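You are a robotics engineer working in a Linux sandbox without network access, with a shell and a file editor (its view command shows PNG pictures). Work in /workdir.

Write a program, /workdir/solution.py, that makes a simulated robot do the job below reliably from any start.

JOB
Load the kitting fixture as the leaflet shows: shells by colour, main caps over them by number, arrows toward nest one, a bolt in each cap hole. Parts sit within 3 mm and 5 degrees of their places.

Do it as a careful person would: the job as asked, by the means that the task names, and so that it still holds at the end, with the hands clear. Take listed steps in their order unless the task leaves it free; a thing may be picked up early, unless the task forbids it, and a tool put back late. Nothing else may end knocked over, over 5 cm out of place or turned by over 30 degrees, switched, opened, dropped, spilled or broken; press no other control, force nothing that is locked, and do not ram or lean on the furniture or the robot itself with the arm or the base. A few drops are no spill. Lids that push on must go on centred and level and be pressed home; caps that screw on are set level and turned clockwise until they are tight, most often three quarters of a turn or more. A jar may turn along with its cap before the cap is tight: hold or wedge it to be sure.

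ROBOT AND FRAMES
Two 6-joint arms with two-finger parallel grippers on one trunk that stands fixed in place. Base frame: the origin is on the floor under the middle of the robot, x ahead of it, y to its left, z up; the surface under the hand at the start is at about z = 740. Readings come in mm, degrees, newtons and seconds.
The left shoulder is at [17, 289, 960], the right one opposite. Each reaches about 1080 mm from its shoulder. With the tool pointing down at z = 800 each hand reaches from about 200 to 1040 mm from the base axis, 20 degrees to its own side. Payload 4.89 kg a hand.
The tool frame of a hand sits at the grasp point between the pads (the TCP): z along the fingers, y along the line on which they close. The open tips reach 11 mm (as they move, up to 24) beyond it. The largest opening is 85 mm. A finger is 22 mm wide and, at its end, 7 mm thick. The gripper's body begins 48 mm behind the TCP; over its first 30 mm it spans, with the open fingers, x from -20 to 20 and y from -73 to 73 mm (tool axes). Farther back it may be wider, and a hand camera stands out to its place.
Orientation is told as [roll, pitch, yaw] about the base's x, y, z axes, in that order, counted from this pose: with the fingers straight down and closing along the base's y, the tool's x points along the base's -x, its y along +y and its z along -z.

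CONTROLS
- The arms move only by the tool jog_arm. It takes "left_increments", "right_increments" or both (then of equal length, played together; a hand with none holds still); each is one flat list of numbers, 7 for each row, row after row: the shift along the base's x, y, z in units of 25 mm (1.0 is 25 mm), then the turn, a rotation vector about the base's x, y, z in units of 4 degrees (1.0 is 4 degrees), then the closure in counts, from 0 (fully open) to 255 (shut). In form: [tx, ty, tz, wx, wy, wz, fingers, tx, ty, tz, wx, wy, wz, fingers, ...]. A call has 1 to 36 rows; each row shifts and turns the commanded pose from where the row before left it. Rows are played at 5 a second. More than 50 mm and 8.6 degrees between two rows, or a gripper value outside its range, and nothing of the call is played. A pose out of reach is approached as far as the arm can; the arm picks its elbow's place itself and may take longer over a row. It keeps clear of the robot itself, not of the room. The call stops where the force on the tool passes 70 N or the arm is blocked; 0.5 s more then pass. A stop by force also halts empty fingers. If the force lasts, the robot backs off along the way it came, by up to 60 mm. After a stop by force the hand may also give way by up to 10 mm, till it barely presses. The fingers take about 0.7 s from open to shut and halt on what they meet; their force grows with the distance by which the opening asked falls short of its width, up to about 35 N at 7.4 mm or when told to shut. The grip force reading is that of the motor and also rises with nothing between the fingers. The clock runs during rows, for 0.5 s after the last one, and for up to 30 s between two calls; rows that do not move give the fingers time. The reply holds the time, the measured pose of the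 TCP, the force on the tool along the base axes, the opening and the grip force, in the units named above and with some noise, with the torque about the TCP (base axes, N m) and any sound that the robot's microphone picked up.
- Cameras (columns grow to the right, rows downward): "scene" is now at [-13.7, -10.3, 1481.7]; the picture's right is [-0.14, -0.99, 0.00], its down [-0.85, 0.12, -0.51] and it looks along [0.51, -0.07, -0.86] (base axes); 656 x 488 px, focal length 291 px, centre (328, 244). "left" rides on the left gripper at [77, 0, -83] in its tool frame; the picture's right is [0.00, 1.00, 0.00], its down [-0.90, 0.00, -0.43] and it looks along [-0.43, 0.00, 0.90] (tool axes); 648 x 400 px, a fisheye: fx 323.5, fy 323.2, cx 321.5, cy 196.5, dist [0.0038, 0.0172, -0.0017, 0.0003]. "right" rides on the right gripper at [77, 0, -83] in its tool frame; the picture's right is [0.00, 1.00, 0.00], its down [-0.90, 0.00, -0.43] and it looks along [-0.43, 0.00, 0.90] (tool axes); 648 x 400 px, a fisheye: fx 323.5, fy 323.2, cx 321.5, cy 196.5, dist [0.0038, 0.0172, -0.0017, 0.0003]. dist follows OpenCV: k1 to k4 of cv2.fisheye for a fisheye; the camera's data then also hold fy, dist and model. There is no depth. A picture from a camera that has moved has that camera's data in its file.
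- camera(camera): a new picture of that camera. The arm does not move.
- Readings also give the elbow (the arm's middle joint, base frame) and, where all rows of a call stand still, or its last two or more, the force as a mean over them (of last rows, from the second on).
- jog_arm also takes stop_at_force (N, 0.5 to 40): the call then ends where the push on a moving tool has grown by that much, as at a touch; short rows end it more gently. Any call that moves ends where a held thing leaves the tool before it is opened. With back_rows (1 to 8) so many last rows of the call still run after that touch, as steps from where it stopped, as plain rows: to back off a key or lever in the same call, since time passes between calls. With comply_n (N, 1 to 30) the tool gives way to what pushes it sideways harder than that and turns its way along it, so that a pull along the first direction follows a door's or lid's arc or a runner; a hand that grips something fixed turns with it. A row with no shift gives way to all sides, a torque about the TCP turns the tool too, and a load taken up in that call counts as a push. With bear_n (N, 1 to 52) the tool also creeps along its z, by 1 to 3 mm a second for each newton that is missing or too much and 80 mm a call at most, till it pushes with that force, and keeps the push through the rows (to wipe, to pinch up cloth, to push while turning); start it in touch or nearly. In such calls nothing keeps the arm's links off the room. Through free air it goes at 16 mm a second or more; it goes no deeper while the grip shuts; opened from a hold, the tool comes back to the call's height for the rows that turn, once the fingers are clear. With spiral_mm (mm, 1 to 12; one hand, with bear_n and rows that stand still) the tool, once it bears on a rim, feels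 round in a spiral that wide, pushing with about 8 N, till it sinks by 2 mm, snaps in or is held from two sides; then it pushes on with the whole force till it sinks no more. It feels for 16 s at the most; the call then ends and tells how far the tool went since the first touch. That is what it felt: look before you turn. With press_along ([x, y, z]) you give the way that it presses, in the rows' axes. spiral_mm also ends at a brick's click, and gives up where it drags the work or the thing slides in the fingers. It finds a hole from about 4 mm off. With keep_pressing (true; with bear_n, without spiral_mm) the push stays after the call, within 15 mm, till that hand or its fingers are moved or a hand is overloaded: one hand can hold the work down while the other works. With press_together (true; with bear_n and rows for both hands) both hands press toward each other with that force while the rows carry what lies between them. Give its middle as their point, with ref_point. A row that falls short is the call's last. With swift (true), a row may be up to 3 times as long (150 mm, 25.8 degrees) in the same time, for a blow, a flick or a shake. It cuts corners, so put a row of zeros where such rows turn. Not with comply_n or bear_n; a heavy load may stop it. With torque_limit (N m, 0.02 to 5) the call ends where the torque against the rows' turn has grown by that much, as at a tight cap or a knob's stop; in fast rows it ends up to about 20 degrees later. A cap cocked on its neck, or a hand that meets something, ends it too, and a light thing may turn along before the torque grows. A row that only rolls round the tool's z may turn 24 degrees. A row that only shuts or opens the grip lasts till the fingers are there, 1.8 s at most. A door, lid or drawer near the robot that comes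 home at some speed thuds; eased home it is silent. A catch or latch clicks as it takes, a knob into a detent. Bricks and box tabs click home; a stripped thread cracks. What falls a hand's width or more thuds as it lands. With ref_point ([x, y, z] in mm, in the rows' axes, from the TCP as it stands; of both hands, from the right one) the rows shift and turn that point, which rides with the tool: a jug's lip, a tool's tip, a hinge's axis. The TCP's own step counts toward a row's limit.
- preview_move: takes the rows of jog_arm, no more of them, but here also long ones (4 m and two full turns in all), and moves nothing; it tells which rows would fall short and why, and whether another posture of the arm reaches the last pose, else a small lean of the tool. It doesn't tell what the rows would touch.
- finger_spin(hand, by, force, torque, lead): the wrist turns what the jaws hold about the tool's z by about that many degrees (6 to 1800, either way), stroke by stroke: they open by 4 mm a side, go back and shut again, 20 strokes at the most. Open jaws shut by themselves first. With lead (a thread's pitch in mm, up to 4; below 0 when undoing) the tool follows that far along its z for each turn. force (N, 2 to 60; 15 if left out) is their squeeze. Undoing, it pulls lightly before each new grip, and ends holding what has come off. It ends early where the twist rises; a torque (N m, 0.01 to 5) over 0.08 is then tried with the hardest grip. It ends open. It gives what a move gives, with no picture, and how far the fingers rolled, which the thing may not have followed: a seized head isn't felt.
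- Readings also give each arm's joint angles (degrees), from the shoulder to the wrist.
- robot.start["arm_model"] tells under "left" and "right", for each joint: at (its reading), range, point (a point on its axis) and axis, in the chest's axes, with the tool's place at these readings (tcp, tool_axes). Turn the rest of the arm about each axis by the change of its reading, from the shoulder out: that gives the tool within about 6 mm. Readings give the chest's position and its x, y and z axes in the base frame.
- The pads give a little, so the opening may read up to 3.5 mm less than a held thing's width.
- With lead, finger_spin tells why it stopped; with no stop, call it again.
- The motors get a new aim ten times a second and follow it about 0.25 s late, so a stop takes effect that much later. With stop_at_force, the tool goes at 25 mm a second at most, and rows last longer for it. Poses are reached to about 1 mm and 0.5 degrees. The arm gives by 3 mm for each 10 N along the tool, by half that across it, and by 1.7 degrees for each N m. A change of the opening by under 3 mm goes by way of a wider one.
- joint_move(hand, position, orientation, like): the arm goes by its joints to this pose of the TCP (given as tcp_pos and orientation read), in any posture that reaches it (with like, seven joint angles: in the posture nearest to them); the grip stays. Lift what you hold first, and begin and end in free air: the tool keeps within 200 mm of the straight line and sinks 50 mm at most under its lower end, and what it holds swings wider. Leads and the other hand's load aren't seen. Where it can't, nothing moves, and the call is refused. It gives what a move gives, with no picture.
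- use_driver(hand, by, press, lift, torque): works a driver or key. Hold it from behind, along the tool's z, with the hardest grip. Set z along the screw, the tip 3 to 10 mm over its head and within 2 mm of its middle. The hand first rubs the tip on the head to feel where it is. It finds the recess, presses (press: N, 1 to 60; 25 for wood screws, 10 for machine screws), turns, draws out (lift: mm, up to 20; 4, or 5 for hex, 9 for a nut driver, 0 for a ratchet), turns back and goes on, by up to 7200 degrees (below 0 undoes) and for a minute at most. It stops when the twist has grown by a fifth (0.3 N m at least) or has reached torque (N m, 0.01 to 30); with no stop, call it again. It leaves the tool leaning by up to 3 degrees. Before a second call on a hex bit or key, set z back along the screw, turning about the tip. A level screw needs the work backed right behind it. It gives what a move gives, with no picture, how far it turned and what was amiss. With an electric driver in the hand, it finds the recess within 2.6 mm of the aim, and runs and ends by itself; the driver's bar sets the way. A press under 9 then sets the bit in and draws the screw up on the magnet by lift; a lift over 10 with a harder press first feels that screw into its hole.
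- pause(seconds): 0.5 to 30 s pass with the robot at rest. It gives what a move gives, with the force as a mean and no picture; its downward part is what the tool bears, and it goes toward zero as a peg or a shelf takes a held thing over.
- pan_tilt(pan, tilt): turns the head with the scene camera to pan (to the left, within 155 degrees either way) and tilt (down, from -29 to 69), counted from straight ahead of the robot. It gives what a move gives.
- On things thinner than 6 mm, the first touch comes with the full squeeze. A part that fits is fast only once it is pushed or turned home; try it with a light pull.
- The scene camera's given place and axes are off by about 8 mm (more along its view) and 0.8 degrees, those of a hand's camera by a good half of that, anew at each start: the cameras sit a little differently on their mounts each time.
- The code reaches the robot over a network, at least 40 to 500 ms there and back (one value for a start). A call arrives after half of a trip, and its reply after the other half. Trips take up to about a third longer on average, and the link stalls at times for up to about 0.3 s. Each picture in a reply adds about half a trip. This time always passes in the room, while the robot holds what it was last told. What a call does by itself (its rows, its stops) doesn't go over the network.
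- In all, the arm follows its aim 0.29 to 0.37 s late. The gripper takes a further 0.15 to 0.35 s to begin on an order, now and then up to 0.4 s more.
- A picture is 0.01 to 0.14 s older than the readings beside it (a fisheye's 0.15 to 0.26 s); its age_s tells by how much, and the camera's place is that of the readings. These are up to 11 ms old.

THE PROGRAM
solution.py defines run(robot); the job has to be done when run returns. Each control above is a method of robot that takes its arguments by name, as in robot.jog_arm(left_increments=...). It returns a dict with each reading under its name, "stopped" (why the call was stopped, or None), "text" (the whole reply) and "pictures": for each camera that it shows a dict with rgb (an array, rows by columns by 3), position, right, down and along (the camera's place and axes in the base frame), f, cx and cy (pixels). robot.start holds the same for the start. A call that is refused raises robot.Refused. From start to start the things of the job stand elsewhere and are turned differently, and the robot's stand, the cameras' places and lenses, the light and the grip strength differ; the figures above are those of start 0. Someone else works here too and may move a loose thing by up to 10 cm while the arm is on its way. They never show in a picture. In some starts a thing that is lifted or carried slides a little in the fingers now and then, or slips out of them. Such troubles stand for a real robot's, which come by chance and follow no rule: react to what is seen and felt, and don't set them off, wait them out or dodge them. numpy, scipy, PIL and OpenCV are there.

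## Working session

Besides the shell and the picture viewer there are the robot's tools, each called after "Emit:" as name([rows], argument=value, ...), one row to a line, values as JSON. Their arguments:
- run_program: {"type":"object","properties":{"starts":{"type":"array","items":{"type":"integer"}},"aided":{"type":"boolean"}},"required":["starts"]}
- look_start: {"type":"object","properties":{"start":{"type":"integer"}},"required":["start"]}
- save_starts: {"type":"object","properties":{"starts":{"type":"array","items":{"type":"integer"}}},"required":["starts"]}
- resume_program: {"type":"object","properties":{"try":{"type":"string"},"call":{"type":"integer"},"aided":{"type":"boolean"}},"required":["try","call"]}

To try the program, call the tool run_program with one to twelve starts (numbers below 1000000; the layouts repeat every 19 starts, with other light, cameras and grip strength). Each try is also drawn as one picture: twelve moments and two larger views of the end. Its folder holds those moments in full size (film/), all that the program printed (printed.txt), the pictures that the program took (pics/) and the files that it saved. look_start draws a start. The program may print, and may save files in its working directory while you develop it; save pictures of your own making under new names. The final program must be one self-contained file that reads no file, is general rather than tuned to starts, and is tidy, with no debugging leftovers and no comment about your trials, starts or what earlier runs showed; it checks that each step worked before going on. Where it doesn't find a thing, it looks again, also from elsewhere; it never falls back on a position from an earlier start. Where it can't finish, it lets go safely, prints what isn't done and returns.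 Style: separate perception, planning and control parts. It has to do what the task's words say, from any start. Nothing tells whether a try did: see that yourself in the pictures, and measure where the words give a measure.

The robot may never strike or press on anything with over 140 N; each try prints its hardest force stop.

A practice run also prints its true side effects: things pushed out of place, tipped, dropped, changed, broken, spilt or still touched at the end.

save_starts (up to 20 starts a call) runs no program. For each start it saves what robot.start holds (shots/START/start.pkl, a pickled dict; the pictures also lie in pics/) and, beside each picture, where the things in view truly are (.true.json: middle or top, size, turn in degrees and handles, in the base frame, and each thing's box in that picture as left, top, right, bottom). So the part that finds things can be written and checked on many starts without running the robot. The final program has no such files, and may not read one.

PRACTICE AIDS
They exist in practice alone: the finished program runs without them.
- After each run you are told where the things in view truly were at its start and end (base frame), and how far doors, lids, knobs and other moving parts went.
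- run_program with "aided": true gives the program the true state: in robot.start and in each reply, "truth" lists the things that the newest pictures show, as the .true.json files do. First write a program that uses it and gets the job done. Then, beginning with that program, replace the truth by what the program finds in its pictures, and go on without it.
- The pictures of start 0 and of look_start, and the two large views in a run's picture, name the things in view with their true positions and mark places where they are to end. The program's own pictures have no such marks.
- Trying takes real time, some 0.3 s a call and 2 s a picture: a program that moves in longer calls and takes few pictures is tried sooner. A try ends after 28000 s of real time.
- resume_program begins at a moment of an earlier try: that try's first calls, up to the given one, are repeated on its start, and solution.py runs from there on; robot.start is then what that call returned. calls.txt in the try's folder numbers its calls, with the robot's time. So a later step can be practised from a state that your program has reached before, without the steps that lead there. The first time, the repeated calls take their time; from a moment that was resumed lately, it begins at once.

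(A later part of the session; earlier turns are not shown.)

```bash
cd /workdir; cat src/p4_planning.py; cat dev/harness.py
```

```text
# ======================================================================================
# Planning: reach, grasps, places and paths
# ======================================================================================

FULLY_OPEN = 85
GREATEST_LEAN = 52
CAMERA_IN_TOOL = np.array([77.0, 0.0, -83.0])
CAMERA_SLANT = 25.5


def lean_of(tools):
    return angle_to(tools[..., :3, 2], -Z)


def askew_of(tools):
    """How far from level the fingers close."""
    return np.abs(90 - angle_to(tools[..., :3, 1], Z))


class Arm:
    """Where an arm can go, from the lengths of its links."""

    TOOL, WRIST, SIDEWAYS, SHORTEST, LONGEST, GREATEST_SPIN = 242.0, 100.0, 133.3, 163.0, 808.0, 170.0

    def __init__(self, side, start):
        self.side, self.sign = side, 1 if side == "left" else -1
        self.shoulder = np.add(start["chest position"], start["arm_model"][side]["point"][0])
        self.parked = frame((450, 650 * self.sign, 1010), FINGERS_DOWN)

    def wrist(self, tools):
        """The middle of the wrist, the way along its middle link, and the way from there to the forearm."""
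        middle = tools[..., :3, 3] - self.TOOL * tools[..., :3, 2]
        out = np.maximum(np.linalg.norm((middle - self.shoulder)[..., :2], axis=-1), self.SIDEWAYS)
        bearing = np.radians(heading(middle - self.shoulder)) + self.sign * np.arcsin(self.SIDEWAYS / out)
        sideways = np.stack([-np.sin(bearing), np.cos(bearing), 0 * bearing], -1)
        return middle, unit(np.cross(sideways, tools[..., :3, 2])), self.sign * sideways

    def posture(self, tools):
        """How far the arm is stretched, and the angle of its last joint."""
        middle, link, sideways = self.wrist(tools)
        along, across = tools[..., :3, 2], tools[..., :3, 0]
        stretch = np.linalg.norm(middle + self.WRIST * link + self.SIDEWAYS * sideways - self.shoulder, axis=-1)
        spin = np.arctan2((np.cross(across, link) * along).sum(-1), (link * across).sum(-1))
        outside = np.linalg.norm((middle - self.shoulder)[..., :2], axis=-1) > self.SIDEWAYS + 10
        return stretch * outside, np.degrees(spin)

    def wrist_room(self, tools, terrain):
        """How far the wrist's housings could sink before they touch."""
        middle, link, sideways = self.wrist(tools)
        balls = np.array([middle + back * link + aside * sideways
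                          for back, aside in ((60, 0), (125, 0), (self.WRIST, 70), (self.WRIST, 140))])
        return (balls[..., 2] - terrain.at(balls, 44)).min(0) - 58

    def spans(self, tools):
        """Whether poses are neither too near, nor too far, nor up against the trunk or the other arm's shoulder."""
        stretch, middle = self.posture(tools)[0], self.wrist(tools)[0]
        other = self.shoulder[:2] * (1, -1) + (113, -56 * self.sign)
        clear = (np.linalg.norm(np.array([tools[..., :2, 3], middle[..., :2]]) - other, axis=-1) > 220).all(0)
        clear &= (middle[..., 0] > 185) | (np.abs(middle[..., 1]) > 260)
        return (stretch > self.SHORTEST) & (stretch < self.LONGEST) & clear

    def strain(self, tools, terrain):
        """A cost for poses near the limits of the arm; endless for those beyond."""
        stretch, spin = self.posture(tools)
        cost = np.maximum(stretch - 740, 0) / 30 + np.maximum(190 - stretch, 0) / 15
        cost += np.maximum(np.abs(spin) - 140, 0) / 30
        usable = self.spans(tools) & (np.abs(spin) < self.GREATEST_SPIN - 6) & (lean_of(tools) < GREATEST_LEAN)
        return np.where(usable & (self.wrist_room(tools, terrain) > 8), cost, np.inf)

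    def strain_with_lift(self, tools, terrain):
        return self.strain(tools, terrain) + self.strain(shifted(tools, 70 * Z), terrain)


class Grasps:
    """Ways to hold a shape: the tool's pose in the shape's frame, the width held, and a cost.

    A family of grasps closes along one direction on some points, from all round. Its spots say
    where on the pads a point may lie: how far off their middle and how far from their tips.
    """

    def __init__(self, shape, families):
        rows, body = [], shape.points[shape.probes(400)[0]]
        for closing, width, points, spots in families:
            reach, start = finger_reach(width), Z if closing[1] else Y
            for (point, point_cost), (across, depth, spot_cost), angle, sign in product(
                    points, spots, range(0, 360, 15), (1, -1)):
                along = turn(angle * closing) @ start
                axes = np.array([np.cross(sign * closing, along), sign * closing, along]).T
                tool = frame(point + axes @ (-across, 0, depth - reach), axes)
                x, y, z = apply(inverse(tool), body).T
                in_the_way = (np.abs(x) < 12.5) & (np.abs(np.abs(y) - width / 2 - 19) < 17.5) & (z < reach + 1)
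                if z.min() > -44 and not in_the_way.any():
                    rows.append((tool, width, point_cost + spot_cost))
        self.tools, self.widths, self.costs = (np.array(column) for column in zip(*rows))

    def spun(self, spins):
        """Add the same grasps turned about the shape's z."""
        self.tools = (frame(axes=turn(np.outer(spins, Z)))[:, None] @ self.tools).reshape(-1, 4, 4)
        self.widths, self.costs = np.tile(self.widths, len(spins)), np.tile(self.costs, len(spins))
        return self


@cache
def grasps_of(kind):
    corners = [(7, 4, 3), (-7, 4, 3)]
    if kind is SHELL:
        on_arch = [(25.2 * turn(angle * Y) @ Z, abs(angle) / 15) for angle in (0, 35, -35, 65, -65)]
        sides = (Y, 19, on_arch, [(0, 13, 0), (0, 7, 1.5), *corners])
        feet = (X, 52, [(4 * Z, 6)], [(0, 8, 0), (0, 4, 1), *corners, (0, -4.5, 8)])
        radials = turn(np.outer((-55, 0, 55), Y)) @ Z
        walls = [(radial, 5, [(23.9 * radial, 14)], [(0, 4, 0), (0, -4.5, 4)]) for radial in radials]
        return Grasps(shell_shape(RED), [sides, feet, *walls])
    if kind is CAP:
        spots = [(0, 16, 0), (0, 9, 1.5), (5, 6, 4), (-5, 6, 4), (0, -3.5, 8)]
        flanks = (Y, 24, [(40 * Z, 0), *(((x, 0, z), 5) for x, z in ((-42, 26), (-22, 40), (22, 40), (42, 26)))], spots)
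        bosses = (Z, 49, [((x, 0, HOLE_TOP / 2), 6) for x in (-42, 42)], spots)
        return Grasps(cap_shape(), [flanks, bosses, (Z, 35, [(41.5 * Z, 4)], spots)])
    flange = (Y, 18, [(82 * Z, 0)], [(0, 11.5, 0), (0, 5, 6), (4.5, 6.5, 9), (-4.5, 6.5, 9)])
    shank = (Y, 9, [(57 * Z, 3), (44 * Z, 7), (25 * Z, 12)], [(0, 10, 0), (0, 4, 1), (6, 5, 2), (-6, 5, 2)])
    grasps = Grasps(bolt_shape(), [flange, shank]).spun((0, 12, 30, 60, 90, 120, 150, 168))
    seen_end_on = angle_to(pads_of(grasps.tools)[:, :3, 2], -Z) < 30
    grasps.costs += 30 * seen_end_on
    return grasps


class Transfer:
    """A plan to take a part with an arm and to put it down at a pose."""

    def __init__(self, arm, pick, grasp, width, opening):
        self.arm, self.pick, self.grasp, self.width, self.opening = arm, pick, grasp, width, opening

    def aim_at(self, part):
        """Follow the part to where it is now. On a bolt, which is round, the hand keeps its side."""
        if part.kind is BOLT:
            was = self.pick @ inverse(self.grasp)
            aligned = swing(was[:3, 2], part.pose[:3, 2]) @ was[:3, :3]
            self.grasp = frame(axes=part.pose[:3, :3].T @ aligned) @ self.grasp
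        self.pick = part.pose @ self.grasp


class Release:
    """Where a held part is to end, how far over that it is let go, and how wide the fingers open.

    The hand feels its way down from `entry` over that; in a seat or a hole it may stop short by `slack`.
    """

    def __init__(self, kind, seat, on_bench, fall, opening):
        self.seat, self.on_bench, self.fall, self.opening = seat, on_bench, fall, opening
        self.entry = max((24 if on_bench else kind.entry) - fall, 0)
        self.slack = kind.may_fall[on_bench] - fall + 3.5

    def tool(self, held, rise=0):
        return shifted(self.seat @ inverse(held), (self.fall + rise) * Z)


class Planner:
    def __init__(self, world, arms):
        self.world, self.arms = world, arms

    # ---- where to look from

    def viewpoint(self, arm, target, wish, marks=None):
        """A free tool pose whose camera looks at a target, as near to the wished view as can be; or None.

        If marks are given, most of them have to be in sight from there.
        """
        terrain, (azimuth, slant, distance) = self.world.terrain(), wish
        for farther, aside, steeper in product((0, 40, 90), (0, 25, -25), (0, 20, -20)):
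            axes = turn((azimuth + aside) * Z) @ turn((CAMERA_SLANT - slant + steeper) * Y) @ FINGERS_DOWN
            eye = target - (distance + farther) * axes @ turn(-CAMERA_SLANT * Y) @ Z
            tool = frame(eye - axes @ CAMERA_IN_TOOL, axes)
            if (arm.strain(tool, terrain) < 2 and terrain.clearance(tool, hand_points(FULLY_OPEN), 10) > 30
                    and (marks is None or terrain.share_in_sight(eye, marks) > 0.6)):
                return tool
        return None

    # ---- how to hold a part and where to put it

    @staticmethod
    def finger_room(tools, widths, terrain, allowed):
        """For each tool pose, the widest useful opening at which the hand is free once it is raised
        by no more than is allowed (0 if there is none), and that rise."""
        openings, rises = np.zeros(len(tools), int), np.zeros(len(tools))
        for width, play in product(np.unique(widths), (20, 10)):
            open_to = int(min(width + play, FULLY_OPEN))
            chosen = np.flatnonzero((widths == width) & (openings == 0))
            room = np.minimum(terrain.clearance(tools[chosen], hand_points(open_to), 2 + play // 10),
                              terrain.clearance(tools[chosen], hand_points(int(width)), -2))
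            free = room + allowed >= 1
            openings[chosen[free]], rises[chosen[free]] = open_to, np.maximum(1 - room[free], 0)
        return openings, rises

    def free_spots(self, part, near):
        """A few places on the bench with room all round, within the reach of both arms."""
        taken = (self.world.terrain(part).heights > BENCH_Z + 1) | (self.world.inland < 20)
        room = np.minimum(cv2.distanceTransform(np.uint8(~taken), cv2.DIST_L2, 3) * Terrain.CELL, 85)[::5, ::5]
        places = Terrain.places()[::5, ::5]
        tools = frame(np.dstack([places, 0 * room + BENCH_Z + 60]), FINGERS_DOWN)
        merit = room - np.linalg.norm(places - near[:2], axis=-1) / 30
        merit -= sum(20 * ~arm.spans(tools) for arm in self.arms)
        if part.kind is BOLT:
            merit += np.minimum(self.world.from_edge(places), 220) / 8 - 15
        for used in part.laid_at:
            merit -= 12 * (np.linalg.norm(places - used[:2], axis=-1) < 90)
        spots = []
        while len(spots) < 5 and merit.max() > 0:
            best = np.unravel_index(merit.argmax(), merit.shape)
            if room[best] > part.shape.radius + 5:
                spots.append((*places[best], 0))
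            merit[np.linalg.norm(places - places[best], axis=-1) < 110] = -1
        return np.reshape(spots, (-1, 3))

    def can_be_turned(self, part, poses, rests, terrain):
        """For each pose of a part, whether an arm has room for a firm grasp that turns it to one of the rests."""
        grasps = grasps_of(part.kind)
        useful = (lean_of(frame(axes=rests)[:, None] @ grasps.tools) < GREATEST_LEAN).any(0) & (grasps.costs < 11)
        picks = poses[:, None] @ grasps.tools[useful]
        rows, columns = np.nonzero((lean_of(picks) < GREATEST_LEAN) & (askew_of(picks) < 8))
        picks, widths = picks[rows, columns], grasps.widths[useful][columns]
        easy = np.min([arm.strain_with_lift(picks, terrain) for arm in self.arms], axis=0) < 3
        roomy = self.finger_room(picks[easy], widths[easy], terrain, 0)[0] >= widths[easy] + 20
        return np.isin(np.arange(len(poses)), rows[easy][roomy])

    def destinations(self, part, near, terrain):
        """Sets of poses to bring a part to, the most useful first: its seats, then places from which
        it is easier to seat. Each comes with costs, and tells whether it is on the bare bench."""
        kind, world = part.kind, self.world

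        def with_spins(poses, costs):
            return (np.array(poses)[:, None] @ kind.spins).reshape(-1, 4, 4), np.repeat(costs, len(kind.spins))

        for seats in [world.ready_seats(part)] + ([world.rack_holes()] if kind is BOLT else []):
            seats = world.vacant(seats, part)
            if seats:
                yield *with_spins(seats, range(len(seats))), False
        spots, yaws = self.free_spots(part, near), turn(np.outer(range(0, 360, 30), Z))
        for better, rests in zip([np.eye(3)[None], *kind.stages], kind.stages):
            poses = resting(part.shape, (yaws[:, None] @ rests).reshape(-1, 3, 3))
            poses = shifted(poses, -apply(poses, part.shape.middle[None])[:, 0] * (1, 1, 0))
            poses = (frame(spots)[:, None] @ poses).reshape(-1, 4, 4)
            handy = np.flatnonzero(self.can_be_turned(part, poses, better, terrain))
            if len(handy):
                yield *with_spins(poses[handy], handy * len(spots) // len(poses)), True

    def releases(self, part, destination, holds, terrain):
        """Pairs of a hold and a release at a destination, cheapest first.

        A hold is an arm, the tool's pose now or at the pick, the grasp, its width and a cost.
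        """
        seats, seat_costs, on_bench = destination
        costs = np.zeros((len(holds), len(seats)))
        for row, (arm, pick, grasp, _, cost) in zip(costs, holds):
            tools = seats @ grasp
            turned = np.abs(arm.posture(tools)[1] - arm.posture(pick)[1])
            row[:] = (cost + seat_costs + arm.strain_with_lift(tools, terrain) + turned / 200
                      + (lean_of(tools) / 13) ** 2 + np.abs(heading(-tools[:, :3, 0])) / 100)
        order = np.argsort(costs, axis=None, kind="stable")[:min(np.isfinite(costs).sum(), 4000)]
        for at in range(0, len(order), 50):
            rows, columns = np.unravel_index(order[at:at + 50], costs.shape)
            tools = seats[columns] @ np.array([holds[row][2] for row in rows])
            widths = np.array([holds[row][3] for row in rows])
            openings, falls = self.finger_room(tools, widths, terrain, part.kind.may_fall[on_bench])
            for i in np.flatnonzero(openings):
                yield rows[i], Release(part.kind, seats[columns[i]], on_bench, falls[i], openings[i])

    def transfers(self, part, tools_now, busy_arm):
        """For each kind of destination, the ways to get a part there: pairs of a transfer and a release."""
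        terrain, grasps = self.world.terrain(part), grasps_of(part.kind)
        picks = part.pose @ grasps.tools
        askew = askew_of(picks)
        chosen = np.flatnonzero((lean_of(picks) < GREATEST_LEAN) & (askew < 50))
        openings = self.finger_room(picks[chosen], grasps.widths[chosen], terrain, 0)[0]
        holds, plans = [], []
        for arm, (i, opening) in product(self.arms, zip(chosen, openings)):
            pick, width = picks[i], grasps.widths[i]
            cost = grasps.costs[i] + (lean_of(pick) / 16) ** 2 + (askew[i] / 20) ** 2 + 3 * (opening < width + 20)
            cost += arm.strain_with_lift(pick, terrain) + 1.5 * (arm is not busy_arm)
            if opening and np.isfinite(cost):
                cost += abs(arm.posture(pick)[1] - arm.posture(tools_now[arm.side])[1]) / 300
                holds.append((arm, pick, grasps.tools[i], width, cost))
                plans.append(Transfer(arm, pick, grasps.tools[i], width, opening))
        for destination in self.destinations(part, part.pose[:3, 3], terrain):
            yield ((plans[row], release) for row, release in self.releases(part, destination, holds, terrain))

    def releases_of_held(self, part, arm, tool, held, width):
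        """For each kind of destination, the ways to put down a part as it is held."""
        terrain, hold = self.world.terrain(part), (arm, tool, inverse(held), width, 0)
        for destination in self.destinations(part, tool[:3, 3], terrain):
            yield (release for _, release in self.releases(part, destination, [hold], terrain))

    # ---- how to free a part that cannot be gripped where it lies

    def slides(self, part, terrain, anyhow):
        """Ways in which a part is free to slide, each with the length that gives it the most room, and a
        cost. With `anyhow`, ways that seem blocked count too."""
        lengths, points = np.arange(0, 161, 8), part.shape.solid[::7]
        for way in turn(np.outer(np.arange(0, 360, 22.5), Z)) @ self.world.fixture[:3, 0]:
            poses = shifted(part.pose, np.outer(lengths, way))
            placed, sunk = apply(poses, points), -terrain.clearance(poses, points, -2)
            inland = self.world.from_edge(placed).min(1)
            free = (sunk < np.clip(sunk[0], 0, 12) + 2.5) | (anyhow & (lengths < 40))
            free = np.logical_and.accumulate(free & (inland >= min(inland[0], 40)))
            level = np.minimum(terrain.at(placed).max(1), placed[0, :, 2].min())
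            crowded = np.mean([terrain.at(placed, margin) > level[:, None] + 3 for margin in (10, 24)], axis=(0, 2))
            costs = np.where(free & (lengths >= 24), 16 * crowded + lengths / 50 + np.maximum(sunk, 0) / 4, np.inf)
            if np.isfinite(costs.min()):
                yield way, lengths[costs.argmin()], costs.min()

    def pushes(self, part, anyhow):
        """Ways to push a part with shut fingers, cheapest first: an arm, and the tool's poses at both ends."""
        others, whole, found = self.world.terrain(part), self.world.terrain(), []
        points, middle = apply(part.pose, part.shape.points), apply(part.pose, part.shape.middle)
        aims = [(middle, 0), (points[points[:, 2] > points[:, 2].max() - 3].mean(0), 1)]
        if anyhow:
            longest = part.pose[:3, np.ptp(part.shape.corners, axis=0).argmax()]
            aims += [(middle + side * 0.6 * part.shape.radius * longest, 2) for side in (-1, 1)]
        for (way, length, cost), (aim, aim_cost), aside, yaw, lean in product(
                self.slides(part, others, anyhow), aims, (0, 6, -6), range(0, 360, 90), (0, 5, 12, 24)):
            axes = turn((heading(way) + yaw) * Z) @ turn(-lean * Y) @ FINGERS_DOWN
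            tips = np.outer(np.arange(-part.shape.radius - 30, length + 20, 4), way) + aside * np.cross(Z, way)
            line = frame(tips + aim * (1, 1, 0), axes) @ frame(-finger_reach(0) * Z)
            over_others, over_all = (-terrain.clearance(line, hand_points(0), 2) for terrain in (others, whole))
            count = length // 4 + 3
            starts = np.arange(len(line) - count)
            heights = np.maximum(sliding_window_view(over_others, count + 1).max(1), over_all[starts]) + 1.5
            bites = over_all[starts + 3] - heights
            best = bites.argmax()
            ends = shifted(line[[best, best + count]], heights[best] * Z)
            for arm in self.arms if bites[best] > 3 else []:
                found.append((cost + aim_cost + abs(aside) / 3 + lean / 12 + max(9 - bites[best], 0)
                              + arm.strain_with_lift(ends, others).sum(), arm, *ends))
        return [push[1:] for push in sorted(found, key=lambda push: push[0]) if np.isfinite(push[0])]

    # ---- how to get there

    def corners(self, arm, start, end, terrain, load_radius):
        """The corners of the cheapest way over the bench. It keeps off tall things, and a load stays
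        over the bare bench as long as it can, where a fall would do least harm."""
        places = Terrain.places()[2::5, 2::5]
        heights = terrain.heights.reshape(len(places), 5, -1, 5).max((1, 3)) - BENCH_Z

        def within(radius):
            return cv2.dilate(heights, cv2.getStructuringElement(cv2.MORPH_ELLIPSE, (2 * int(radius / 10) + 1,) * 2))

        def spanned(height):
            return arm.spans(frame(np.dstack([places, 0 * heights + BENCH_Z + height]), FINGERS_DOWN))

        tolls = 1 + 20.0 * (within(100) > 145) + 30.0 * ~spanned(170)
        if load_radius:
            tolls += within(load_radius + 12) / 12 + 3 * (within(170) > 200) + 3 * ~spanned(60)
            tolls += 5 * ramp(self.world.from_edge(places), 110, 30)
        passable = spanned(170) & (self.world.from_edge(places) > 0)
        nodes = np.vstack([start[:2], end[:2], places[::5, ::5][passable[::5, ::5]]])
        nodes = nodes[np.linalg.norm(nodes - start[:2], axis=1) + np.linalg.norm(nodes - end[:2], axis=1)
                      < np.linalg.norm(start[:2] - end[:2]) + 450].astype(np.float32)
        shares = np.linspace(0.01, 0.99, 40, dtype=np.float32)[:, None]
        rows, columns = Terrain.cells(nodes[:, None, None] * (1 - shares) + nodes[None, :, None] * shares)
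        costs = tolls[rows // 5, columns // 5].mean(-1) * np.linalg.norm(nodes[:, None] - nodes, axis=-1) + 40
        following, way = dijkstra(costs, indices=1, return_predecessors=True)[1], [0]
        while way[-1] != 1:
            way.append(following[way[-1]])
        return np.vstack([start[:2], nodes[way[1:-1]], end[:2]])

    def path(self, arm, start, end, gap, load=None, room=30):
        """Tool poses from one pose to another with `room` under the hand and its load; None if the arm
        cannot follow. The load is given as points in the tool frame."""
        terrain, body = self.world.terrain(), hand_points(*gap)
        lowest = BENCH_Z + 150 if load is None else 0
        radius = 0 if load is None else np.ptp(load @ end[:2, :3].T, axis=0).max() / 2
        body = body if load is None else np.vstack([body, load])
        corners = self.corners(arm, start[:3, 3], end[:3, 3], terrain, radius)
        marks = np.r_[0, np.cumsum(np.linalg.norm(np.diff(corners, axis=0), axis=1) + 1e-3)]
        leans = [turn_of(swing(-Z, pose[:3, 2])) for pose in (start, end)]
        yaws = [heading(-(turn(-lean) @ pose[:3, 0])) for lean, pose in zip(leans, (start, end))]
        short = wrapped(yaws[1] - yaws[0])
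        for yaw in (short, short - 360 * np.sign(short)):
            count = int(max(marks[-1] / 8, (abs(yaw) + np.linalg.norm(leans[1] - leans[0])) / 3)) + 2
            along = np.linspace(0, marks[-1], count)
            share = ramp(along, 0, max(marks[-1] - 120, 0.6 * marks[-1]))[:, None]
            axes = turn(leans[0] + share * (leans[1] - leans[0])) @ turn((yaws[0] + share * yaw) * Z) @ FINGERS_DOWN
            xs, ys = (np.interp(along, marks, values) for values in corners.T)
            poses = frame(np.c_[xs, ys, 0 * along], axes)
            heights = room - np.minimum(terrain.clearance(poses, body, 8), arm.wrist_room(poses, terrain))
            heights = np.maximum(heights, min(lowest, max(start[2, 3], end[2, 3])))
            heights[[0, -1]] = np.maximum(heights[[0, -1]], (start[2, 3], end[2, 3]))
            for _ in range(12):
                heights += 15 * (arm.posture(shifted(poses, np.outer(heights, Z)))[0] < arm.SHORTEST)
            slack = np.maximum(np.abs(along[:, None] - along) - 20, 0)
            poses = shifted(poses, np.outer((heights - 0.8 * slack).max(1), Z))
            stretch, spin = arm.posture(poses)
            within_reach = stretch.min() > arm.SHORTEST - 5 and stretch.max() < arm.LONGEST + 5
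            if within_reach and np.abs(spin).max() < arm.GREATEST_SPIN + 3:
                return [*poses, end]
        return None


# ---- development harness: logs everything to log.txt and rec.pkl
import pickle as _pk, time as _tm, traceback as _tb
np.set_printoptions(precision=1,suppress=True,linewidth=200)
_G=globals(); _LOG=[None]; _REC=[None]; _JOB=[None]; _VID=[0]; _TRUTH=[None]; _DEPTH=[0]
def _log(*a):
    j=_JOB[0]; _LOG[0].write('%6.1f '%(j.rig.readings['clock'] if j else 0)+' '.join(str(x) for x in a)+'\n'); _LOG[0].flush()
def _rec(*x): _pk.dump(x,_REC[0]); _REC[0].flush()
def _p6(T): return np.r_[T[:3,3],turn_of(T[:3,:3])]
def _tl(T): return np.r_[T[:3,3],lean_of(T),heading(-T[:3,0])]
def _kind(p): return {SHELL:'shell',CAP:'cap',BOLT:'bolt'}[p.kind]
def _state(w): return dict(parts=[(_kind(p),p.label,p.pose) for p in w.parts],fixed={k:v[1] for k,v in w.fixed.items()},colours=w.colours,digits=w.digits,bench=getattr(w,'_b',None),cams={k:(c.mount,c.white,c.shift) for k,c in _JOB[0].rig.cameras.items()})
def _err(part,T):
    tr=_TRUTH[0]
    if not tr: return ''
    m=apply(T,part.shape.middle); c=[t for t in tr if _kind(part) in t['name']]
    if not c: return ''
    t=min(c,key=lambda t:np.linalg.norm(m-t['centre'])); d=m-t['centre']
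    return 'TRUE d=%s yaw=%s tilt=%s'%(d,t['yaw'],t['tilt']) if np.linalg.norm(d)<25 else ''
class _Robot:
    def __init__(s,r): s.r=r; s.start=r.start; s.Refused=r.Refused; s.n=0
    def __getattr__(s,name):
        def f(**k):
            x=getattr(s.r,name)(**k); s.n+=1
            if name=='camera': _TRUTH[0]=x.get('truth'); s.pic=x['pictures'][k['camera']]
            if (x.get('stopped') and 'as was asked' not in x['stopped']) or x.get('heard') or any('out of reach' in q for q in x):
                h=_JOB[0].hand.side; _log('   !call',s.n,name,(x.get('stopped') or '')[:80].replace('the force on the tool changed by as much as was ask','touch'),x.get('heard'),[q for q in x if 'out of' in q],x.get(h+'_tcp_pos'),'F',x.get(h+'_wrist_force'),'gap',x.get(h+'_finger_gap'))
            if name=='preview_move' and 'fall short' in x['text']: _log('   preview:',x['text'][:230].replace('\n',' '))
            return x
        return f
def _wrap(owner,name,after):
    f=owner[name] if isinstance(owner,dict) else getattr(owner,name)
    def g(*a,**k):
        t=_tm.process_time(); r=f(*a,**k); after(r,_tm.process_time()-t,*a,**k); return r
    if isinstance(owner,dict): owner[name]=g
    else: setattr(owner,name,g)
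def _pic(v,t,rig,name):
    v.id=_VID[0]; _VID[0]+=1; p=dict(rig.robot.pic); p['rgb']=cv2.imencode('.png',np.asarray(p['rgb']))[1].tobytes()
    j=_JOB[0]
    _rec('view',v.id,name,p,[(h.gap,h.tool) for h in rig.hands.values()],_TRUTH[0],_state(j.world),rig.robot.n,(j.world.parts.index(j.in_hand),j.held) if j.in_hand else None)
_wrap(Rig,'picture',_pic)
_wrap(World,'set_bench',lambda r,t,w,c:setattr(w,'_b',c))
def _sg(s): return 'None' if s is None else '%s s%.2f a%.2f e%.2f n%d'%(_p6(s.pose),s.suits,s.adds,s.traced,s.area)
def _seen(name):
    def after(r,t,views,world,part,*a):
        vs=views if isinstance(views,list) else [views]; x=''
        if name=='find_in_hand': x='slide %s'%_p6(inverse(a[0])@r.pose@inverse(a[1]))
        if name=='track': x='d %s'%np.r_[apply(r.pose,part.shape.middle)-apply(a[0],part.shape.middle),turn_of(r.pose[:3,:3]@a[0][:3,:3].T)]
        _log('  ',name,part,[v.id for v in vs],_sg(r),x,_err(part,r.pose) if r else '','%.1fs'%t)
        _rec('call',name,[v.id for v in vs],_state(world),world.parts.index(part),a,r and r.pose,r and (r.suits,r.adds,r.area))
    _wrap(_G,name,after)
for _n in ('track','find_in_hand','find_upright','find_fallen'): _seen(_n)
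_wrap(_G,'calibrate',lambda r,t,v,w:_log('calibrate',len(v),_p6(r[0]),'share %.2f'%r[1],[np.r_[c.mount,c.shift].round(2).tolist() for c in list(_JOB[0].rig.cameras.values())[:2]],'%.1fs'%t))
_wrap(_G,'refine_fixed',lambda r,t,v,w,n:_log('fixed',n,_p6(inverse(w.fixture)@w.fixed[n][1])))
_wrap(_G,'find_bench',lambda r,t,v,w:_log('bench',(r[[0,2]]-w.fixture[:2,3]).ravel()))
_wrap(_G,'read_cap',lambda r,t,v,w,p:_log('   read_cap',[x.id for x in v],'flip' if apart(p,r[0])[1]>90 else '',r[1].round(2).tolist()))
_wrap(Job,'choose_transfer',lambda r,t,j,p:_log('transfer',p,'call',j.rig.robot.n,r and (r.arm.side,str(_tl(r.pick)),int(r.width),int(r.opening)),'%.1fs'%t))
_wrap(Job,'choose_release',lambda r,t,j,p:_log('   release',_p6(inverse(j.world.fixture)@r[0].seat),'tool',_tl(r[0].tool(j.held)),'fall %.1f'%r[0].fall,'n',len(r[1]),'%.1fs'%t))
_wrap(Hand,'feel_to',lambda r,t,h,p,f:_log('   feel',h.tool[:3,3]-p[:3,3],'F',h.rig.readings[h.side+'_wrist_force']))
_wrap(Hand,'settle_at',lambda r,t,h,p,*a:_log('   settle',h.tool[:3,3]-p[:3,3]))
_wrap(Hand,'close_on',lambda r,t,h,w:_log('   close',w,h.gap,'misreading',_p6(_JOB[0].misreading),h.rig.readings[h.side+'_grasp_force'],'call',h.rig.robot.n))
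_wrap(Job,'push_free',lambda r,t,j,p,**k:_log('PUSH',p,k,r,'call',j.rig.robot.n,'%.1fs'%t))
_wrap(Job,'make_room',lambda r,t,j,p:_log('ROOM',p,r,'call',j.rig.robot.n))
_wrap(Job,'check_bolt',lambda r,t,j,rel:_log('   check_bolt',r,'tip',(j.hand.tool@j.held)[:3,3]-rel.seat[:3,3],'misreading',_p6(j.misreading)))
_lose=Part.lose
def _l(s,near=None):
    c=_tb.extract_stack()[-2].name; _lose(s,near)
    if c!='pick_up' or _JOB[0].in_hand is not s: _log('   LOST',s,'in',c,s.last_seen)
Part.lose=_l
_print=print
def print(*a): _log('PRINT',*a); _print(*a)
Job.TIME_LIMIT=2300
def _begin(robot):
    _LOG[0]=open('log.txt','w'); _REC[0]=open('rec.pkl','wb'); _JOB[0]=Job(_Robot(robot)); return _JOB[0]
def _end(j):
    _rec('end',_state(j.world)); _print('clock',j.rig.readings['clock'],'calls',j.rig.robot.n,'pics',_VID[0],'cpu',round(_tm.process_time()))
def run(robot):
    j=_begin(robot)
    try: j.run()
    except Exception: _log(_tb.format_exc()); _print(_tb.format_exc()[-700:])
    _end(j)
```

```bash
cd /workdir; cat dev/k5.py; cat dev/k4.py; cat dev/k3.py; cat dev/rec.py; cat dev/sub.py; cat dev/drop.py; cat dev/ev.sh
```

```text
# dump all candidates of find_fallen: k5.py part/of filter out
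from rec import *
import pickle,time,sol
cases=pickle.load(open('dev/fallen.pkl','rb'))
a,b=map(int,sys.argv[1].split('/')); flt=sys.argv[2]
got=[]; init=Sighting.__init__
def hook(s,*a): init(s,*a); got.append(s)
Sighting.__init__=hook
r=None; out=[]; n=0
for j,c in enumerate(cases):
    if not eval(flt,dict(c,j=j)): continue
    n+=1
    if n%b!=a: continue
    if r is None or r.name!=c['run']: r=Rec(c['run'])
    vs,w,p,args,T=r.unpack(r.calls[c["i"]]); got.clear()
    find_fallen(vs,w,p,*args)
    cs=[]
    for s in got:
        m=apply(s.pose,p.shape.middle); tilt=angle_to(s.pose[:3,2],Z)
        cs.append(dict(m=m,tilt=tilt,suits=s.suits,adds=s.adds,traced=s.traced,area=s.area,shown=s.shown,true=any(np.linalg.norm(m-t[0])<3.5 and abs(tilt-t[2])<7 for t in c['truth']),
                       near=any(np.linalg.norm(m-t[0])<25 for t in c['truth'])))
    out.append(dict(c,j=j,label=p.label,cands=cs)); pickle.dump(out,open(sys.argv[3],'wb'))
# searches that found nothing in recorded runs: k4.py RUN...
from rec import *
import time
for run in sys.argv[1:]:
    r=Rec(run)
    for c in r.calls:
        if c[1]=='find_fallen' and c[6] is None and len(c[2])<7:
            vs,w,p,args,T=r.unpack(c); t=time.process_time()
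            s=find_fallen(vs,w,p,*args)
            tr={(t['name'],tuple(t['centre']),t['tilt']) for v in vs for t in (v.truth or []) if str(p).split()[-1 if p.kind is not CAP else 0] in t['name'] and all(q.pose is None or q is p or np.linalg.norm(apply(q.pose,q.shape.middle)-t['centre'])>8 for q in w.parts)}
            print(run,c[2][0],len(vs),p,args[1],s and '%s tilt %.0f s%.2f a%.2f e%.2f n%d'%(apply(s.pose,p.shape.middle).round(1),angle_to(s.pose[:3,2],Z),s.suits,s.adds,s.traced,s.area),sorted(tr)[:2],flush=True)
# benchmark of find_fallen on recorded situations: k3.py part/of [filter]
from rec import *
import pickle,time,sol
cases=pickle.load(open('dev/fallen.pkl','rb'))
a,b=map(int,sys.argv[1].split('/')); flt=sys.argv[2] if len(sys.argv)>2 else 'True'
r=None; n=ok=0; t0=time.process_time()
for j,c in enumerate(cases):
    if j%b!=a or not eval(flt,dict(c,j=j)): continue
    if r is None or r.name!=c['run']: r=Rec(c['run'])
    vs,w,p,args,T=r.unpack(r.calls[c["i"]]); args=args[:2]
    s=find_fallen(vs,w,p,*args)
    msg='None'; good=False
    if s:
        m=apply(s.pose,p.shape.middle); tilt=angle_to(s.pose[:3,2],Z)
        msg='%s tilt %.0f s%.2f a%.2f e%.2f n%d'%(m.round(1),tilt,s.suits,s.adds,s.traced,s.area)
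        good=any(np.linalg.norm(m-t[0])<3.5 and abs(tilt-t[2])<7 for t in c['truth']) if c['truth'] else s.traced>.6
    n+=1; ok+=good
    if not good or len(sys.argv)>3: print(j,c['run'],c['kind'],c['within'],c['views'][0],msg,c['truth'][:2],flush=True)
print('ok',ok,'of',n,'cpu %.0f'%(time.process_time()-t0))
import sys,pickle; sys.path.insert(0,'/workdir/dev')
import numpy as np, cv2
from sol import *
import sol as S, vis
np.set_printoptions(precision=2,suppress=True,linewidth=200)
KIND={'shell':SHELL,'cap':CAP,'bolt':BOLT}
from functools import cache
@cache
def shape_of(kind,label): return shell_shape(label) if kind=='shell' else cap_shape() if kind=='cap' else bolt_shape()
@cache
def fixed_shape(k,cols): return fixture_shape(list(cols) if cols and None not in cols else [TINTED]*5) if k=='fixture' else rack_shape() if k=='rack' else leaflet_shape()
class Rec:
    def __init__(s,name):
        s.name=name; s.views={}; s.calls=[]; s.end=None
        f=open(f'/workdir/runs/{name}/rec.pkl','rb')
        while True:
            try: x=pickle.load(f)
            except Exception: break
            if x[0]=='view': s.views[x[1]]=x
            elif x[0]=='call': s.calls.append(x)
            else: s.end=x[1]
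        s.last=s.views[max(s.views)][6]
    def world(s,st):
        w=World(); w.colours,w.digits=st['colours'],st['digits']
        w.fixed={k:(fixed_shape(k,tuple(w.colours)),T,ANY if k=='leaflet' else None) for k,T in st['fixed'].items()}
        for k,l,T in st['parts']:
            p=Part(KIND[k],shape_of(k,l if k=='shell' else None),l); p.pose=T; w.parts.append(p)
        if st['bench'] is not None: w.set_bench(st['bench'])
        return w
    def view(s,i,st=None):
        _,_,name,p,gr,truth,st0,n,held=s.views[i]; p=dict(p); p['rgb']=cv2.imdecode(np.frombuffer(p['rgb'],np.uint8),1)
        c=Camera(); x=(st or s.last)['cams'][name]; c.mount,c.white=x[:2]; c.shift=x[2] if len(x)>2 else np.zeros(3)
        v=View(p,c,[(gripper_shape(3*round(g/3)),T,None) for g,T in gr]); v.id=i; v.truth=truth; v.state=st0; v.held=held; v.tool=gr[name=='right'][1]; v.call=n; v.gap=gr[name=='right'][0]
        return v
    def call(s,name,vid,k=0):
        c=[c for c in s.calls if c[1]==name and vid in c[2]][k]
        return s.unpack(c)
    def unpack(s,c):
        w=s.world(c[3]); return [s.view(i) for i in c[2]],w,w.parts[c[4]],c[5],c[6]
def plain(v,scale=1): return vis.draw(v,[],None,scale)
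if __name__=='__main__':
    r=Rec(sys.argv[1]); ids=[int(a) for a in sys.argv[2:]]
    vis.grid([plain(r.view(i)) for i in ids],3 if len(ids)>4 else 2,labels=ids)
def sub(f,*pairs):
    s=open(f).read()
    for a,b in pairs:
        assert s.count(a)==1,(a,s.count(a)); s=s.replace(a,b)
    open(f,'w').write(s)
def cut(f,start,end,new):
    s=open(f).read(); assert s.count(start)==1,(start,s.count(start)); a=s.index(start); b=s.index(end,a+1) if end else len(s)
    open(f,'w').write(s[:a]+new+s[b:])
# ---- development harness: lets parts fall on purpose
_P={'shell':.3,'cap':.2,'bolt':.2}; _D=dict(left=None,seen=set(),rng=None)
def _plan_drop(r,t,j,p):
    if _D['rng'] is None: _D['rng']=np.random.default_rng(int(1e3*abs(j.rig.cameras['left'].mount[0]))+_SEED)
    g=_D['rng']
    if id(p) not in _D['seen']:
        _D['seen'].add(id(p)); n=len(in_steps(j.hand.tool,r[1],25))+3
        if g.random()<_P[_kind(p)]: _D['left']=int(g.integers(2,n) if g.random()<(.3 if p.kind is BOLT else .65) else g.integers(max(2,n-7),n))
_SEED=0
_wrap(Job,'choose_release',_plan_drop)
_play=Hand.play
def _pl(s,rows,**o):
    if not s.held_width or o: _D['left']=None
    n=_D['left']
    if n is not None and n>=len(rows): _D['left']-=len(rows)
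    elif n is not None:
        _D['left']=None; j=_JOB[0]; w=s.held_width; s.held_width=None
        rows=rows+s.rest(4); c=(85-s.gap-9)*3
        k=max(0,n-30)
        if k: _play(s,rows[:k])
        _play(s,rows[k:n]+[r[:6]+[c] for r in rows[n:n+4]]+[[0]*6+[c]]*2)
        _log('DROP',j.in_hand,apply(inverse(j.world.fixture),middle_of(j.in_hand,s.tool@j.held)))
        s.held_width=w; rows=s.rest(4)
    return _play(s,rows,**o)
Hand.play=_pl
#!/bin/bash
# events of a run
grep -h "PRINT\|LOST\|!call\|find_fallen\|Error\|DROP\|PUSH\|ROOM" "$@" | sed 's/jog_arm stopped in row/row/; s/the commanded pose.*None/ /; s/the held thing left the tool/LEFT/' | cut -c1-200
```

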